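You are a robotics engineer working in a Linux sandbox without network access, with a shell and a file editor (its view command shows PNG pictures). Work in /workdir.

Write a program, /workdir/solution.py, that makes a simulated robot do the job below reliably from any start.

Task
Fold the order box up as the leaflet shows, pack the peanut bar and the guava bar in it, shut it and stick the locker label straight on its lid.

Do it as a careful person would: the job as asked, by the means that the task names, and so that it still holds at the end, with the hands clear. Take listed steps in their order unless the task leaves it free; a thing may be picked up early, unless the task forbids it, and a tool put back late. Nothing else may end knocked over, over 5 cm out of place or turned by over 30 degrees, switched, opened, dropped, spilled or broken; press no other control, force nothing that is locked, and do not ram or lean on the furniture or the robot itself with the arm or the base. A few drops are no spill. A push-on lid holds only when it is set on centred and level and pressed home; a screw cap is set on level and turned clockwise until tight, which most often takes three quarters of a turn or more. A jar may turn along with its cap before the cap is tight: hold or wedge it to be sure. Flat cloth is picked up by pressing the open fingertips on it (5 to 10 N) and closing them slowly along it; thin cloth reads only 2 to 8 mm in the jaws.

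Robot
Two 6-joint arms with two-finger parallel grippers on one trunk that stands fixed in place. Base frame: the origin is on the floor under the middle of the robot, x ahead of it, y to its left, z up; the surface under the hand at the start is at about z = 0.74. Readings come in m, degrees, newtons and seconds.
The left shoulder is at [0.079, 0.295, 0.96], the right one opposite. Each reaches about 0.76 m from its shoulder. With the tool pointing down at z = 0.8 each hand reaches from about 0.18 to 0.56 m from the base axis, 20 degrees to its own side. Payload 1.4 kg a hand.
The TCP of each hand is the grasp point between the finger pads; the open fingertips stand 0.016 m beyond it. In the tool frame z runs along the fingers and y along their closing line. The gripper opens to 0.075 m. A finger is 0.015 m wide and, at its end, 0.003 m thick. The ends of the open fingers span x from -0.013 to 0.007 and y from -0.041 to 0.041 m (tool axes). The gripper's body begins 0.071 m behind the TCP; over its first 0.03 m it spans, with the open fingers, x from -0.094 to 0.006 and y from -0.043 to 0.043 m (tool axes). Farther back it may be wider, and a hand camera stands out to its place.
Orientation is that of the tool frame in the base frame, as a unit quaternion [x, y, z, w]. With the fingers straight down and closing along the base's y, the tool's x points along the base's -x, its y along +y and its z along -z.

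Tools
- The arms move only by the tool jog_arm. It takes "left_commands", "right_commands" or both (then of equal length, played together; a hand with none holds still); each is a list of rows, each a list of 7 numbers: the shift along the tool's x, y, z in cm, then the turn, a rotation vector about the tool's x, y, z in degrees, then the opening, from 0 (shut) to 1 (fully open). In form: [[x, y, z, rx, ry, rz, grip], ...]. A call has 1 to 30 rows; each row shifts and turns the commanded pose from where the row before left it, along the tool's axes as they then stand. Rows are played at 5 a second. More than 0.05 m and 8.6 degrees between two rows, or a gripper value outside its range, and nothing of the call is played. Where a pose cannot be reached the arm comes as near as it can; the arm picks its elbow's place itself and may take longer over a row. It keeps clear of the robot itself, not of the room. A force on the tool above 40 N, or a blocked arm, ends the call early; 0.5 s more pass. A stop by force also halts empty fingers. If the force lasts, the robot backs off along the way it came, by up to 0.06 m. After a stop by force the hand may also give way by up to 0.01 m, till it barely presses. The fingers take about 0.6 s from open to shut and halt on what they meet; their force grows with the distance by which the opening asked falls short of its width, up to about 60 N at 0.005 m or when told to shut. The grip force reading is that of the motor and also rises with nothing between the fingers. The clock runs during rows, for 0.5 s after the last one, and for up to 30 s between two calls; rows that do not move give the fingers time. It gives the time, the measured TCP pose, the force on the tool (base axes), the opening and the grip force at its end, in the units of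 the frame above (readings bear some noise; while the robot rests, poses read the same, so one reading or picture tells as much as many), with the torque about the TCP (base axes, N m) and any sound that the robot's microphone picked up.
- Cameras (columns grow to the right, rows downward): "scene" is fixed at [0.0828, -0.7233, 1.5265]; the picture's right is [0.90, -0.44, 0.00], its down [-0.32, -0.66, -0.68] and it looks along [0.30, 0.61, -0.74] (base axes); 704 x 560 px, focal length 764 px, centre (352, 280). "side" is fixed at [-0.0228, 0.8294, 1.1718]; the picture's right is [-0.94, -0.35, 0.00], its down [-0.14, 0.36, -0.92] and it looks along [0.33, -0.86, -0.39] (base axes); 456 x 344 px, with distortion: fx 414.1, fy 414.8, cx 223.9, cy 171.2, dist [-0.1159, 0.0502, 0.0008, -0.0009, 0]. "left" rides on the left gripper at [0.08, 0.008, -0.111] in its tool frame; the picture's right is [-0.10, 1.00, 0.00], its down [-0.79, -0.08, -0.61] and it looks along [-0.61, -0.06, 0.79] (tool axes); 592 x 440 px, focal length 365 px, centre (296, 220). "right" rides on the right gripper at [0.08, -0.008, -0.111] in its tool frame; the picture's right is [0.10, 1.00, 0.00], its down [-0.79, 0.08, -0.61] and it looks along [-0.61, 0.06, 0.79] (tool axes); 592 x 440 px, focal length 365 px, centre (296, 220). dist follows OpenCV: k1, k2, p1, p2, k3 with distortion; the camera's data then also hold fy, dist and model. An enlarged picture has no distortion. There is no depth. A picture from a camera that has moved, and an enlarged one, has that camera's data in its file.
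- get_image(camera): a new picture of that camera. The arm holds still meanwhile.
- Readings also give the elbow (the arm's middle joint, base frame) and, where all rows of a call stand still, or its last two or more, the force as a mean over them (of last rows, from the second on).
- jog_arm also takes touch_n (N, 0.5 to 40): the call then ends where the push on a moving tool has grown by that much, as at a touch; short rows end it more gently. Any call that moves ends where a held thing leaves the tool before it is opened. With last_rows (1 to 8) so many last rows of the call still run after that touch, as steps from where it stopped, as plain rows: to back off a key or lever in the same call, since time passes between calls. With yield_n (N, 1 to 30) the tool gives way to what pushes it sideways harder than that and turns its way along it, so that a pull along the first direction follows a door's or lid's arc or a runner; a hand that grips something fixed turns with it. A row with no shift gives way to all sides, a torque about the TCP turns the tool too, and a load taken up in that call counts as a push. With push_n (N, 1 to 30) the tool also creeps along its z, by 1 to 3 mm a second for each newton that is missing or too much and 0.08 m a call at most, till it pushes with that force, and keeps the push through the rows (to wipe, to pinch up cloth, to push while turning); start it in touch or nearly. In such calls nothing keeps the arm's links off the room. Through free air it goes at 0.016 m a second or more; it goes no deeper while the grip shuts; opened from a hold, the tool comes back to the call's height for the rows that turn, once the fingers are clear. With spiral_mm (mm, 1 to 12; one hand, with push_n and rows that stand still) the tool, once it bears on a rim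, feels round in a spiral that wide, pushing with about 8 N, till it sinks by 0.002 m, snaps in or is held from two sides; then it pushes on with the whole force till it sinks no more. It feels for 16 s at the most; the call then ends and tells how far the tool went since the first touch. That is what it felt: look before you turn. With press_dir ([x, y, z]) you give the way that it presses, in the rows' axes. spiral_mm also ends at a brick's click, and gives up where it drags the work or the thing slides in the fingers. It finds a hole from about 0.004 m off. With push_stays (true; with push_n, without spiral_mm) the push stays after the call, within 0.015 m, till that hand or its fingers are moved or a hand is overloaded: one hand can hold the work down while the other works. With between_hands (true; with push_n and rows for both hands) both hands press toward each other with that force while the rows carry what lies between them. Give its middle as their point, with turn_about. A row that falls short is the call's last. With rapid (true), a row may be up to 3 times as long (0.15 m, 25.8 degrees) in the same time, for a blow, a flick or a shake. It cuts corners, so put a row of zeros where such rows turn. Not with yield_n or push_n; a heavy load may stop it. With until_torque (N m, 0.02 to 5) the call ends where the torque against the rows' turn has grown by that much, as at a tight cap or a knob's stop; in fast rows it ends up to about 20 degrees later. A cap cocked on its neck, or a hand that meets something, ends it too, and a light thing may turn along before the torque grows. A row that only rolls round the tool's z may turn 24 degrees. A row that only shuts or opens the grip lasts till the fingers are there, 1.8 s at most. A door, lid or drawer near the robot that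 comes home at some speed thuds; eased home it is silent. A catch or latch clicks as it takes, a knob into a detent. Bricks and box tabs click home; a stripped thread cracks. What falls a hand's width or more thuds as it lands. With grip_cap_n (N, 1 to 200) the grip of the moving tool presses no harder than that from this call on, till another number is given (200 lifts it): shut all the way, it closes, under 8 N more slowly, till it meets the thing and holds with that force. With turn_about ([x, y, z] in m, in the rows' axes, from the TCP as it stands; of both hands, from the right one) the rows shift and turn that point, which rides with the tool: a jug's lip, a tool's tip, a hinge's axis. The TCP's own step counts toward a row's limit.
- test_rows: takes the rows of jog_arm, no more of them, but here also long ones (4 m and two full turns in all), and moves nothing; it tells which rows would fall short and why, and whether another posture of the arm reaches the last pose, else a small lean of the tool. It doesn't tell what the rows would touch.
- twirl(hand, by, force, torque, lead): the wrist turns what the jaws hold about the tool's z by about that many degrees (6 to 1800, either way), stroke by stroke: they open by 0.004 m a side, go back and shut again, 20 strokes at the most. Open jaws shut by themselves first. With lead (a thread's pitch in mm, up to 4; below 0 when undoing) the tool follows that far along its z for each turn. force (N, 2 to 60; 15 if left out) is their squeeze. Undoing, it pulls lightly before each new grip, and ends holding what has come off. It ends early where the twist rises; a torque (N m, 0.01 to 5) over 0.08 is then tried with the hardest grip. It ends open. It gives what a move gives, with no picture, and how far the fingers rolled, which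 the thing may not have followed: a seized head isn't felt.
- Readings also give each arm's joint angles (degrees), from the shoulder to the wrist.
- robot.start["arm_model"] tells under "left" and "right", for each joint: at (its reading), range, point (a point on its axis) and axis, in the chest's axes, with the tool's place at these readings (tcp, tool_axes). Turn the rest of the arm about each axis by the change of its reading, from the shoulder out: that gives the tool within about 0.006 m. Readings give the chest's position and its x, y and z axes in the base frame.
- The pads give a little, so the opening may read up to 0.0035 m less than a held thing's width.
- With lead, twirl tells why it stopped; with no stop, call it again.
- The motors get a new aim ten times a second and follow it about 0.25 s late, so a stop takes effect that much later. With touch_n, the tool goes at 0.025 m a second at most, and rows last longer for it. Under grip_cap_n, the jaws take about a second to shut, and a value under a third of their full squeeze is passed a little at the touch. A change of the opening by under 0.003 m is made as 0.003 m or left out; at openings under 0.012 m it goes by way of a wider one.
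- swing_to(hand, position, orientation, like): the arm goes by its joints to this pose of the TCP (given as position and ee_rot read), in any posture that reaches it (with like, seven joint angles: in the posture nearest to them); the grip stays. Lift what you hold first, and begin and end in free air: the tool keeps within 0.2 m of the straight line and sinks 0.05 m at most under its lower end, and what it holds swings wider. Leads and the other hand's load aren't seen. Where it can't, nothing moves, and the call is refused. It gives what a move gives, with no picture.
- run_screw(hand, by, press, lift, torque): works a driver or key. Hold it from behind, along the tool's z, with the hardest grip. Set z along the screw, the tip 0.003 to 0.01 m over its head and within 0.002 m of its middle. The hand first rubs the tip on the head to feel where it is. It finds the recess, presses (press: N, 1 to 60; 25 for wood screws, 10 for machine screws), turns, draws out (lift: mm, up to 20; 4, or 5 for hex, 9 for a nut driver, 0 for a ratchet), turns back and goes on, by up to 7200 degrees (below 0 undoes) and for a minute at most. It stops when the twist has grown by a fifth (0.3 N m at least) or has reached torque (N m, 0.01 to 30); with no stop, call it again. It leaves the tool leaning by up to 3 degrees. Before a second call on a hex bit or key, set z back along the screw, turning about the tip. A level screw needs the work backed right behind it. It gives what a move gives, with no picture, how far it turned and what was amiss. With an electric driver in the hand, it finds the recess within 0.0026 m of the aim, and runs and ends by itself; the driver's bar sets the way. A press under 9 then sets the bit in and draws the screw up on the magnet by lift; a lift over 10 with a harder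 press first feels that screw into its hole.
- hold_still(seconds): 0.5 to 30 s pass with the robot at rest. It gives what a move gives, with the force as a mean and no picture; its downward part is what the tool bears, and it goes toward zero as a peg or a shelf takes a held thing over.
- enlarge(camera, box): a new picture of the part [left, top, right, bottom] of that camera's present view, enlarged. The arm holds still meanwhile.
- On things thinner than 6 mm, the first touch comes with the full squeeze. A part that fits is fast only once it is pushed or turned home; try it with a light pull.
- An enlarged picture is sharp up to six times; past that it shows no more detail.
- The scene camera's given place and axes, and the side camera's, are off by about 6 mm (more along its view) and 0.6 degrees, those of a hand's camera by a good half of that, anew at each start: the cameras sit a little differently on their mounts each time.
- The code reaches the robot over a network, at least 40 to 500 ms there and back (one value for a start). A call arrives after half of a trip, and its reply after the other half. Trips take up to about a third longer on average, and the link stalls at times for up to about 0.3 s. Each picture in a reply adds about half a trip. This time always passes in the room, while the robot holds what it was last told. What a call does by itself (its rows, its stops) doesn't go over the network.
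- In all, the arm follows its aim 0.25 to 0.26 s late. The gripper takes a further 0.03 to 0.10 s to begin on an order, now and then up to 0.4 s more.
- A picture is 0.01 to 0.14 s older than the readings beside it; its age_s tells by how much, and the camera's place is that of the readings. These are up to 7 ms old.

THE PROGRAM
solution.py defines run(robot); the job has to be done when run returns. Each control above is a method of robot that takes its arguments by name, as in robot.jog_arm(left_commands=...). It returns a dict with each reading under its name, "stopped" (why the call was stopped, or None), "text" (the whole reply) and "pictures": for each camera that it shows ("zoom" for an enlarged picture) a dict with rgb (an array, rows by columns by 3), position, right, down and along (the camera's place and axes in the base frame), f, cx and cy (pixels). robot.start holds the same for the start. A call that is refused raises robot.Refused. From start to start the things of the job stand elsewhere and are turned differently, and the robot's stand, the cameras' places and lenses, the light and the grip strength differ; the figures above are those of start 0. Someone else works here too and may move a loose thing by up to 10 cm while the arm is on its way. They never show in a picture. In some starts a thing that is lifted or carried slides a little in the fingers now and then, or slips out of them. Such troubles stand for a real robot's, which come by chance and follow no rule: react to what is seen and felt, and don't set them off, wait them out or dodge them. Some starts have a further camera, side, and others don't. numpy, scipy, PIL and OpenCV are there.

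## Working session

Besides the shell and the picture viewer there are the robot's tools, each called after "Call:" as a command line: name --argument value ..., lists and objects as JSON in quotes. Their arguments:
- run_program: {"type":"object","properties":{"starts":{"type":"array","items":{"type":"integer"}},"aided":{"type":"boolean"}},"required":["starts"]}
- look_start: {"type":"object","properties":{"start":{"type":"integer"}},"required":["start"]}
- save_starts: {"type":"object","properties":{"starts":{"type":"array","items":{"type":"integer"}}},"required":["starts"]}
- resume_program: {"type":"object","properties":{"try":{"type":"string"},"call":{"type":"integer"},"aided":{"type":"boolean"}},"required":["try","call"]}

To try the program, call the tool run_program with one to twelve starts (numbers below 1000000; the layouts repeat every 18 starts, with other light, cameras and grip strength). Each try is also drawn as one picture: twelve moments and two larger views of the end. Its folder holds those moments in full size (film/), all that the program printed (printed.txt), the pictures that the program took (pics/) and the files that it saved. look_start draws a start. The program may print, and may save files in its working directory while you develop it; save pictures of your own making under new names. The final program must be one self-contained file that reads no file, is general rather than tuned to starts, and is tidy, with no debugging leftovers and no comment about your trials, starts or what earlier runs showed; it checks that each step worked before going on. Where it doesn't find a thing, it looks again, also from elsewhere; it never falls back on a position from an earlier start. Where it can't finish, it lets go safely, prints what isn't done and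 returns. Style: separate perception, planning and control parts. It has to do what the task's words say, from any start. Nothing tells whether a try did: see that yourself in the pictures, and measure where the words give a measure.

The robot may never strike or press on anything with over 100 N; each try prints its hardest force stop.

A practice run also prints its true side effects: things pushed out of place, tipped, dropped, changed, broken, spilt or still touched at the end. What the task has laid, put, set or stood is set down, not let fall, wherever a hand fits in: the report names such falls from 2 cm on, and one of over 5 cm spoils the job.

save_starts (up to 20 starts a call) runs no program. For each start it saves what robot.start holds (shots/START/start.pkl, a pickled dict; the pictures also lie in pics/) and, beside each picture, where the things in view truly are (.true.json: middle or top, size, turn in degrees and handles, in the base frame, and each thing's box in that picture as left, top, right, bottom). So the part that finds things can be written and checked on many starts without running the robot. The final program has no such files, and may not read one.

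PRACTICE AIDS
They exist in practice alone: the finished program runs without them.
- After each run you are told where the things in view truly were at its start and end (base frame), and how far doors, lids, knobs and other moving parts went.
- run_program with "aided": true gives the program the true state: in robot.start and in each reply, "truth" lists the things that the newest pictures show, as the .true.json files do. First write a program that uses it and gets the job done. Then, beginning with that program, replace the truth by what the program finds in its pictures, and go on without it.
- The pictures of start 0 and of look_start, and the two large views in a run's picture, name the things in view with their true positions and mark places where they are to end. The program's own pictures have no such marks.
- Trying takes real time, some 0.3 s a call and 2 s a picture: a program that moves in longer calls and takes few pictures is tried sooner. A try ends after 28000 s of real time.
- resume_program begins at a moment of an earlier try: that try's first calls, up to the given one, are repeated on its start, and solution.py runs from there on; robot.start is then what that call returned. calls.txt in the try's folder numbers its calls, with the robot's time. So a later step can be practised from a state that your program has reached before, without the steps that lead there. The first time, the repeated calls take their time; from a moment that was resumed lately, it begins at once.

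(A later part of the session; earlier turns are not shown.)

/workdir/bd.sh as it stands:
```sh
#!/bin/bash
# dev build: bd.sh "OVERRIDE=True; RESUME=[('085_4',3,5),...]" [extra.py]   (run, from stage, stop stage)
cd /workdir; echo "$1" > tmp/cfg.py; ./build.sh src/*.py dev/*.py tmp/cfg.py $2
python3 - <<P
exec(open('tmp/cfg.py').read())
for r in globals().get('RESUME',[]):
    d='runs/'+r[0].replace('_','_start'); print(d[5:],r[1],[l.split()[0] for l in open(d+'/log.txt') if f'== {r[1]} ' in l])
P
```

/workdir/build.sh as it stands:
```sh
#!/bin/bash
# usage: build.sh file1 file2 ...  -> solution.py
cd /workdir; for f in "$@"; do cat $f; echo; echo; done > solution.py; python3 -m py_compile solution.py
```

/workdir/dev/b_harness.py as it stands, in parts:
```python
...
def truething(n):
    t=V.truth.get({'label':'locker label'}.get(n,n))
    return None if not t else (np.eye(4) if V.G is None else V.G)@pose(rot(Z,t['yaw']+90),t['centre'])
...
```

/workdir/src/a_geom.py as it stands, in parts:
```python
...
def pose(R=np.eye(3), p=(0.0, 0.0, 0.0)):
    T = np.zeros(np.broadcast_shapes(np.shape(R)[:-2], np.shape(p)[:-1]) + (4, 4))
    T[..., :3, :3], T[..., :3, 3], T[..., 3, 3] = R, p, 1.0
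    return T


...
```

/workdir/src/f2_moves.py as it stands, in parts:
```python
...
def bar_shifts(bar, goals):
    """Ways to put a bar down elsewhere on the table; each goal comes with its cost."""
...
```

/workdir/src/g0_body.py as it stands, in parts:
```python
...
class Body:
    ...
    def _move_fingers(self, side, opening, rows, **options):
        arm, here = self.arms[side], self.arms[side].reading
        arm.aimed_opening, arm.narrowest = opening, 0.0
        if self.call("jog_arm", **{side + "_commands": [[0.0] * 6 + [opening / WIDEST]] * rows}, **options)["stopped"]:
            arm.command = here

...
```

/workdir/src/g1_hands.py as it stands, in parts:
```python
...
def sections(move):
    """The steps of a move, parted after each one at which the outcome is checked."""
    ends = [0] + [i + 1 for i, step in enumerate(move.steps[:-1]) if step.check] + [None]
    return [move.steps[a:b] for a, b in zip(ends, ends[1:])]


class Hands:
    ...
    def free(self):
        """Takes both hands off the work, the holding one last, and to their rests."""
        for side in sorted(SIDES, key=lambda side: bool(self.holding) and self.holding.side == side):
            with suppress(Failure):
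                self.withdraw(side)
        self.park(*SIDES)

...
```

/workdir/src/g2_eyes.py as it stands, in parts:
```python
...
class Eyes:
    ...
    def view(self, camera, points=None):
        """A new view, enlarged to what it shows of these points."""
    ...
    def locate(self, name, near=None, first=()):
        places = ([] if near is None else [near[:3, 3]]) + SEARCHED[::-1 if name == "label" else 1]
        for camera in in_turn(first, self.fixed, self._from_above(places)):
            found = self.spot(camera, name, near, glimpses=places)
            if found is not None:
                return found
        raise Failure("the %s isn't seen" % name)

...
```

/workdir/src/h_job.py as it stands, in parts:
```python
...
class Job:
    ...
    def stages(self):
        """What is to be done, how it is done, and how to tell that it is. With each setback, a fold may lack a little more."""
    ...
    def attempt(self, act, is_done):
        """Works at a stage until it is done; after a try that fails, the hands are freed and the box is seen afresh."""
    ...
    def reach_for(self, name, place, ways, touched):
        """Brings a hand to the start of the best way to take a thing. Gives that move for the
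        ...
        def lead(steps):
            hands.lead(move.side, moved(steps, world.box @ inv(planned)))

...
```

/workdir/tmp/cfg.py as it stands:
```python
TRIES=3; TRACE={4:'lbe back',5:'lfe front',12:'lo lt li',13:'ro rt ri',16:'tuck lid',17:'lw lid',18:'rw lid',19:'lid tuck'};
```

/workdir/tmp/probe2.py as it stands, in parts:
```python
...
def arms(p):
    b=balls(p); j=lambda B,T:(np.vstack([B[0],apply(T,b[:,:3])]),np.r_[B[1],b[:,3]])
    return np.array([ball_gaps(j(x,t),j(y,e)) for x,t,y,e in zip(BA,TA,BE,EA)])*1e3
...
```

Call:
resume_program --try "137_start234" --call 563 --aided true

```text
start 234: the program ran to its end; ended at 978 s after 8 calls; force stops 0; side effects: none; picture: runs/141_start234/film.png
truly, at the start (base frame, m): order box middle [0.346, 0.009, 0.741], turned -71.0 degrees; peanut bar middle [0.411, 0.255, 0.748], turned 12.0 degrees; order box inside top [0.35, 0.01, 0.743], turned -71.0 degrees; guava bar middle [0.297, 0.344, 0.748], turned -157.0 degrees; locker label middle [0.269, -0.398, 0.815], turned -74.0 degrees; order box front wall middle [0.265, -0.019, 0.741], turned to 0.0 degrees (shut 90.0, open 0.0); order box left inner wall middle [0.286, 0.185, 0.741], turned to 0.0 degrees (shut 90.0, open 0.0); order box right front ear middle [0.303, -0.127, 0.741], turned to -0.0 degrees (shut 90.0, open 0.0); order box left wall top middle [0.296, 0.155, 0.741], turned to 0.0 degrees (shut 90.0, open 0.0); order box left back ear middle [0.389, 0.144, 0.741], turned to 0.0 degrees (shut 90.0, open 0.0); order box left outer wall middle [0.306, 0.124, 0.741], turned to -0.0 degrees (shut 90.0, open 0.0); order box right outer wall middle [0.386, -0.107, 0.741], turned to -0.0 degrees (shut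 90.0, open 0.0); order box left front ear middle [0.229, 0.09, 0.741], turned to -0.0 degrees (shut 90.0, open 0.0); order box right wall top middle [0.396, -0.138, 0.741], turned to 0.0 degrees (shut 90.0, open 0.0); order box left lid wing middle [0.474, 0.161, 0.741], turned to 0.0 degrees (shut 90.0, open 0.0); order box back wall middle [0.427, 0.036, 0.741], turned to -0.0 degrees (shut 90.0, open 0.0)
truly, at the end (base frame, m): order box middle [0.382, 0.027, 0.741], turned -90.0 degrees; peanut bar middle [0.384, -0.002, 0.751], turned 90.0 degrees; order box inside top [0.386, 0.027, 0.743], turned -90.0 degrees; guava bar middle [0.295, 0.342, 0.748], turned -157.0 degrees; locker label middle [0.269, -0.398, 0.815], turned -74.0 degrees; label feeder middle [0.326, -0.382, 0.777], turned -74.0 degrees; order box left front ear middle [0.35, 0.117, 0.769], turned to 89.5 degrees (shut 90.0, open 0.0); order box left outer wall middle [0.382, 0.12, 0.771], turned to 89.5 degrees (shut 90.0, open 0.0); order box left wall top middle [0.382, 0.117, 0.8], turned to 88.3 degrees (shut 90.0, open 0.0); order box left inner wall middle [0.382, 0.113, 0.771], turned to 91.0 degrees (shut 90.0, open 0.0); order box left back ear middle [0.414, 0.117, 0.769], turned to 89.5 degrees (shut 90.0, open 0.0); order box right lid wing middle [0.438, -0.077, 0.855], turned to 0.1 degrees (shut 90.0, open 0.0); order box left lid wing middle [0.439, 0.13, 0.855], turned to 0.0 degrees (shut 90.0, open 0.0); order box right wall top middle [0.381, -0.063, 0.8], turned to 89.1 degrees (shut 90.0, open 0.0); order box right front ear middle [0.35, -0.063, 0.769], turned to 89.5 degrees (shut 90.0, open 0.0); order box right outer wall middle [0.381, -0.067, 0.771], turned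 to 89.5 degrees (shut 90.0, open 0.0)
truly, parts that move: order box front wall turns from 90 (shut) to 0 (open) degrees: 0 at the start, 0 to 149.7 on the way, 89.5 at the end; order box left inner wall turns from 90 (shut) to 0 (open) degrees: 0 at the start, 0 to 109.1 on the way, 91 at the end; order box right front ear turns from 90 (shut) to 0 (open) degrees: -0 at the start, -40.1 to 154.6 on the way, 89.5 at the end; order box left wall top turns from 90 (shut) to 0 (open) degrees: 0 at the start, -0.2 to 91.6 on the way, 88.3 at the end; order box left back ear turns from 90 (shut) to 0 (open) degrees: 0 at the start, -27.8 to 153.4 on the way, 89.5 at the end; order box left outer wall turns from 90 (shut) to 0 (open) degrees: -0 at the start, -0 to 90.5 on the way, 89.5 at the end; order box right outer wall turns from 90 (shut) to 0 (open) degrees: -0 at the start, -0 to 90.5 on the way, 89.5 at the end; order box left front ear turns from 90 (shut) to 0 (open) degrees: -0 at the start, -40.1 to 154.9 on the way, 89.5 at the end
0.0749 0.0 [-0.2, 1.9, 2.9] [0.297, 0.344, 0.748] -157.0 0 in tool [-6.3  7.5 15. ] None
0.056 0.1 [-1.5, 0.1, 2.6] [0.296, 0.343, 0.748] -157.0 0 in tool [-6.8  5.8 14.5] None
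0.053 0.1 [-0.8, 1.3, 2.3] [0.295, 0.343, 0.748] -157.0 0 in tool [-6.5  4.6 14.3] None
0.0495 4.6 [-2.8, -0.9, 3.1] [0.295, 0.342, 0.749] -157.0 0 in tool [-7.7  4.6 13.8] None
```

```bash
cd /workdir; cat exp/e68.py; for d in runs/117_*; do grep " X " $d/log.txt | awk -v d=$d '{n=0;for(i=7;i<=NF;i++) if($i~/!/)n++; printf "%s %s %s %s n=%d stops %d: ",substr(d,15),$4,$5,$6,NF-6,n; if($4=="g"){for(i=7;i<=11&&i<=NF;i++)printf "%s ",$i; printf "... "; for(i=(NF-9>11?NF-9:12);i<=NF;i++)printf "%s ",$i}; print ""}'; done
```

```text
def main(job):
    job.attempt(*job.stages()[0]); V.stage=0; w,h=job.world,job.hands; b=h.body; R=np.random.default_rng(V.key)
    def ways(bar):
        m=bar_shifts(bar,[(0,bar)]); return [replace(x,cost=x.cost+3*(x.note[0]!=(-30,0))) for x in m]
    P=[((8,47),),((5,47),),((5,48),)][{116:0,126:1,131:2,118:0,128:1,120:2}[int(os.getcwd().split('start')[-1]) if 'start' in os.getcwd() else KEYS(ROBOT)]]
    for name,plans in (('peanut bar',P),('guava bar',P)):
        try:
            for _ in range(3):
                move,w.bars[name]=job.reach_for(name,w.bars[name],ways,[name]); taking,laying=sections(move); side=move.side; a=h.arms[side]
                h.lead(side,taking[:3]); job.eyes.view(side)
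                if np.linalg.norm((truething(name)-w.bars[name])[:2,3])<.009: break
                h.lead(side,taking[1::-1]); w.bars[name]=job.eyes.locate(name,w.bars[name])
        except Failure as e: log('X skip',name,e); continue
        o={p:[] for p in plans}
        for i in range(250):
            cap,ask=p=plans[i%len(plans)]
            if i%7==6: h.lead(side,[Step(shifted(taking[2].tip@pose(rot(Z,R.uniform(-1,1)),(0,R.uniform(-.003,.003),0)),R.uniform(-.001,.004)*Z),.064)])
            b._move_fingers(side,.058,1,grip_cap_n=cap); q=a.opening*1e3; c=a.command; t=V.t; b._move_fingers(side,ask*MM,2); st=c is not a.command
            o[p].append('%.1f:%.1f/%.1f%s(%.1f)'%(q,a.opening*1e3,a.grip,'!'*st,V.t-t))
            if a.grip<.5: break
        for p in plans:
            if o[p]: log('X',name[0],p[0],p[1],' '.join(o[p]))
        b._move_fingers(side,.075,2); h.lead(side,taking[1::-1])
116 p 8 47 n=250 stops 0: 
116 g 8 47 n=128 stops 1: 58.9:48.8/8.4(2.4) 57.7:49.5/5.9(2.0) 57.3:48.8/8.0(2.4) 57.7:49.5/5.1(1.9) 57.7:48.8/8.8(2.3) ... 59.7:48.8/7.1(2.3) 57.7:48.4/8.9(1.7) 58.1:48.8/6.5(2.1) 57.7:49.1/5.0(1.9) 58.1:48.4/7.8(1.8) 57.3:49.1/5.4(1.9) 58.1:48.4/7.8(2.1) 57.3:47.2/2.0!(2.8) 58.1:46.4/3.3(2.5) 57.7:48.8/0.1(1.7) 
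118 p 8 47 n=250 stops 0: 
118 g 8 47 n=3 stops 0: 57.1:49.6/5.7(1.5) 57.4:47.6/10.7(1.5) 58.3:46.4/0.1(1.6) ... 
120 p 5 48 n=94 stops 0: 
120 g 5 48 n=49 stops 1: 57.6:49.1/7.5(2.1) 58.2:50.1/4.5(1.9) 58.0:49.9/4.8(2.2) 57.8:50.1/4.3(1.8) 57.8:49.9/5.2(1.9) ... 57.8:49.8/4.3(2.1) 57.8:49.8/4.9(1.8) 57.8:49.9/5.0(1.8) 57.8:49.9/4.9(1.8) 57.8:49.9/4.7(1.7) 57.8:49.4/6.3(2.0) 58.4:49.7/5.1(2.1) 57.7:49.3/6.8(2.1) 58.2:50.1/4.2(1.8) 57.1:48.4/0.1!(3.2) 
126 p 5 47 n=250 stops 0: 
126 g 5 47 n=250 stops 0: 57.1:48.5/11.4(1.5) 57.4:49.2/7.3(1.7) 58.1:49.8/5.0(1.6) 57.8:49.8/4.9(1.7) 57.8:49.5/5.4(1.7) ... 58.1:49.8/4.6(1.6) 57.8:49.8/4.9(1.6) 57.8:49.8/4.9(1.6) 57.8:49.5/5.0(1.7) 56.8:47.5/22.4(2.1) 58.1:46.5/2.2(1.6) 58.4:46.9/0.9(1.6) 57.8:46.2/2.7(1.8) 58.1:46.5/1.7(1.6) 58.4:45.9/3.2(1.7) 
128 p 5 47 n=250 stops 0: 
128 g 5 47 n=45 stops 1: 57.0:48.3/12.7(2.0) 58.2:50.1/3.5(1.4) 58.1:49.6/5.6(1.7) 57.5:49.3/6.1(1.4) 58.2:49.8/5.4(1.7) ... 58.2:46.8/9.8!(1.7) 57.8:47.6/6.3(1.5) 57.5:47.5/7.3(1.5) 57.5:47.5/7.0(1.4) 58.5:48.0/5.4(1.6) 58.0:47.7/5.8(1.5) 56.7:48.0/4.8(1.7) 58.0:47.2/13.3(1.4) 57.7:46.1/1.3(1.4) 58.0:47.9/0.1(1.7) 
131 p 5 48 n=250 stops 0: 
131 g 5 48 n=42 stops 1: 57.7:49.5/4.6(1.4) 57.5:49.5/5.1(1.4) 58.4:50.1/3.6(1.3) 58.2:49.5/5.6(1.6) 58.4:49.7/4.6(1.5) ... 57.5:49.0/5.8(1.6) 58.2:49.5/4.4(1.6) 56.6:49.2/5.4(1.2) 58.2:49.9/3.7(1.6) 58.0:49.9/4.0(1.6) 57.7:49.2/5.7(1.6) 58.2:49.9/4.2(1.4) 58.0:49.9/3.8(1.3) 57.7:49.9/4.1(1.4) 56.8:48.1/0.1!(2.2) 
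```

```bash
cd /workdir && cat > exp/e86.py <<'E'
METHODS={'A':((56,1),(53,2),(50,2)),'B':((58,1),(55,2),(49,2)),'C':((56,1),(53,2),(49,2))}
def main(job):
    job.attempt(*job.stages()[0][1:]); V.stage=0; w,h=job.world,job.hands; b=h.body; R=np.random.default_rng(V.key)
    def ways(bar):
        m=bar_shifts(bar,[(0,bar)]); return [replace(x,cost=x.cost+3*(x.variant[0]!=(-30,0))) for x in m]
    M=PLAN[int(os.getcwd().split('start')[-1])]
    for name in ('guava bar','peanut bar'):
        o=[]; dead=0
        try:
            for i in range(N):
                if i%10==0 or dead:
                    for _ in range(3):
                        move,w.bars[name]=job.reach_for(name,w.bars[name],ways,[name]); taking,laying=sections(move); side=move.side; a=h.arms[side]
                        if i: break
                        h.lead(side,taking[:2]); job.eyes.view(side); d=np.linalg.norm((truething(name)-w.bars[name])[:2,3])
                        if d<.012: break
                        log('X moved at 25 mm',name[0],'%.3f'%d); h.lead(side,taking[:1]); w.bars[name]=job.eyes.locate(name,w.bars[name])
                off=pose(rot(Z,R.uniform(-1,1)),(0,R.uniform(-.002,.002),0))
                h.lead(side,[replace(s,tip=s.tip@off,exact=False) for s in taking[1:3]])
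                if not i:
                    job.eyes.view(side); d=np.linalg.norm((truething(name)-w.bars[name])[:2,3])
                    if d>.012: log('X moved at 0 mm',name[0],'%.3f'%d); h.lead(side,taking[1::-1]); w.bars[name]=job.eyes.locate(name,w.bars[name]); dead=1; continue
                for k,(ask,rows,*cap) in enumerate(METHODS[M]):
                    c=a.command; t=V.t; b._move_fingers(side,ask*MM,rows,**({} if k else dict(grip_cap_n=cap[0] if cap else FULL_GRIP)))
                o.append('%.1f/%.1f%s(%.1f)'%(a.opening*1e3,a.grip,'!'*(c is not a.command),V.t-t))
                dead=dead+1 if a.grip<.5 else 0
                b._move_fingers(side,.075,1); h.lead(side,[replace(s,exact=False) for s in (taking[1::-1] if i%10==9 or dead else taking[1:2])])
                if dead>2: break
        except Failure as e: log('X skip',name,e); h.free()
        log('X',name[0],M,' '.join(o))
E
cat > xs.py <<'E'
import sys,glob,re,numpy as np
for d in sorted(glob.glob(f'runs/{sys.argv[1]}_*')):
    for l in open(d+'/log.txt'):
        if 'EXC' in l: print(d[14:],l.strip()[:200])
        if ' X ' not in l: continue
        f=l.split()[3:]
        if f[0] not in 'gp': print(d[14:],*f); continue
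        o=f[2:]; v=np.array([[float(x) for x in re.findall(r'[\d.]+',e)[:2]] for e in o]).reshape(-1,2)
        if len(v): print(d[14:],f[1],f[0],'n',len(o),'stops',sum('!' in e for e in o),'weak',int((v[:,1]<.5).sum()),'med %.1f/%.1f'%tuple(np.median(v,axis=0)),o[0],*(['..']+o[-4:-1] if v[-1,1]<.5 else []))
E
./bd.sh "TRIES=3; N=100; PLAN=dict(zip((216,217,218,219,221,226,234,235,236,237,239,244),'ABCABCBCABCA'))" exp/e86.py
```

```text
(no output)
```

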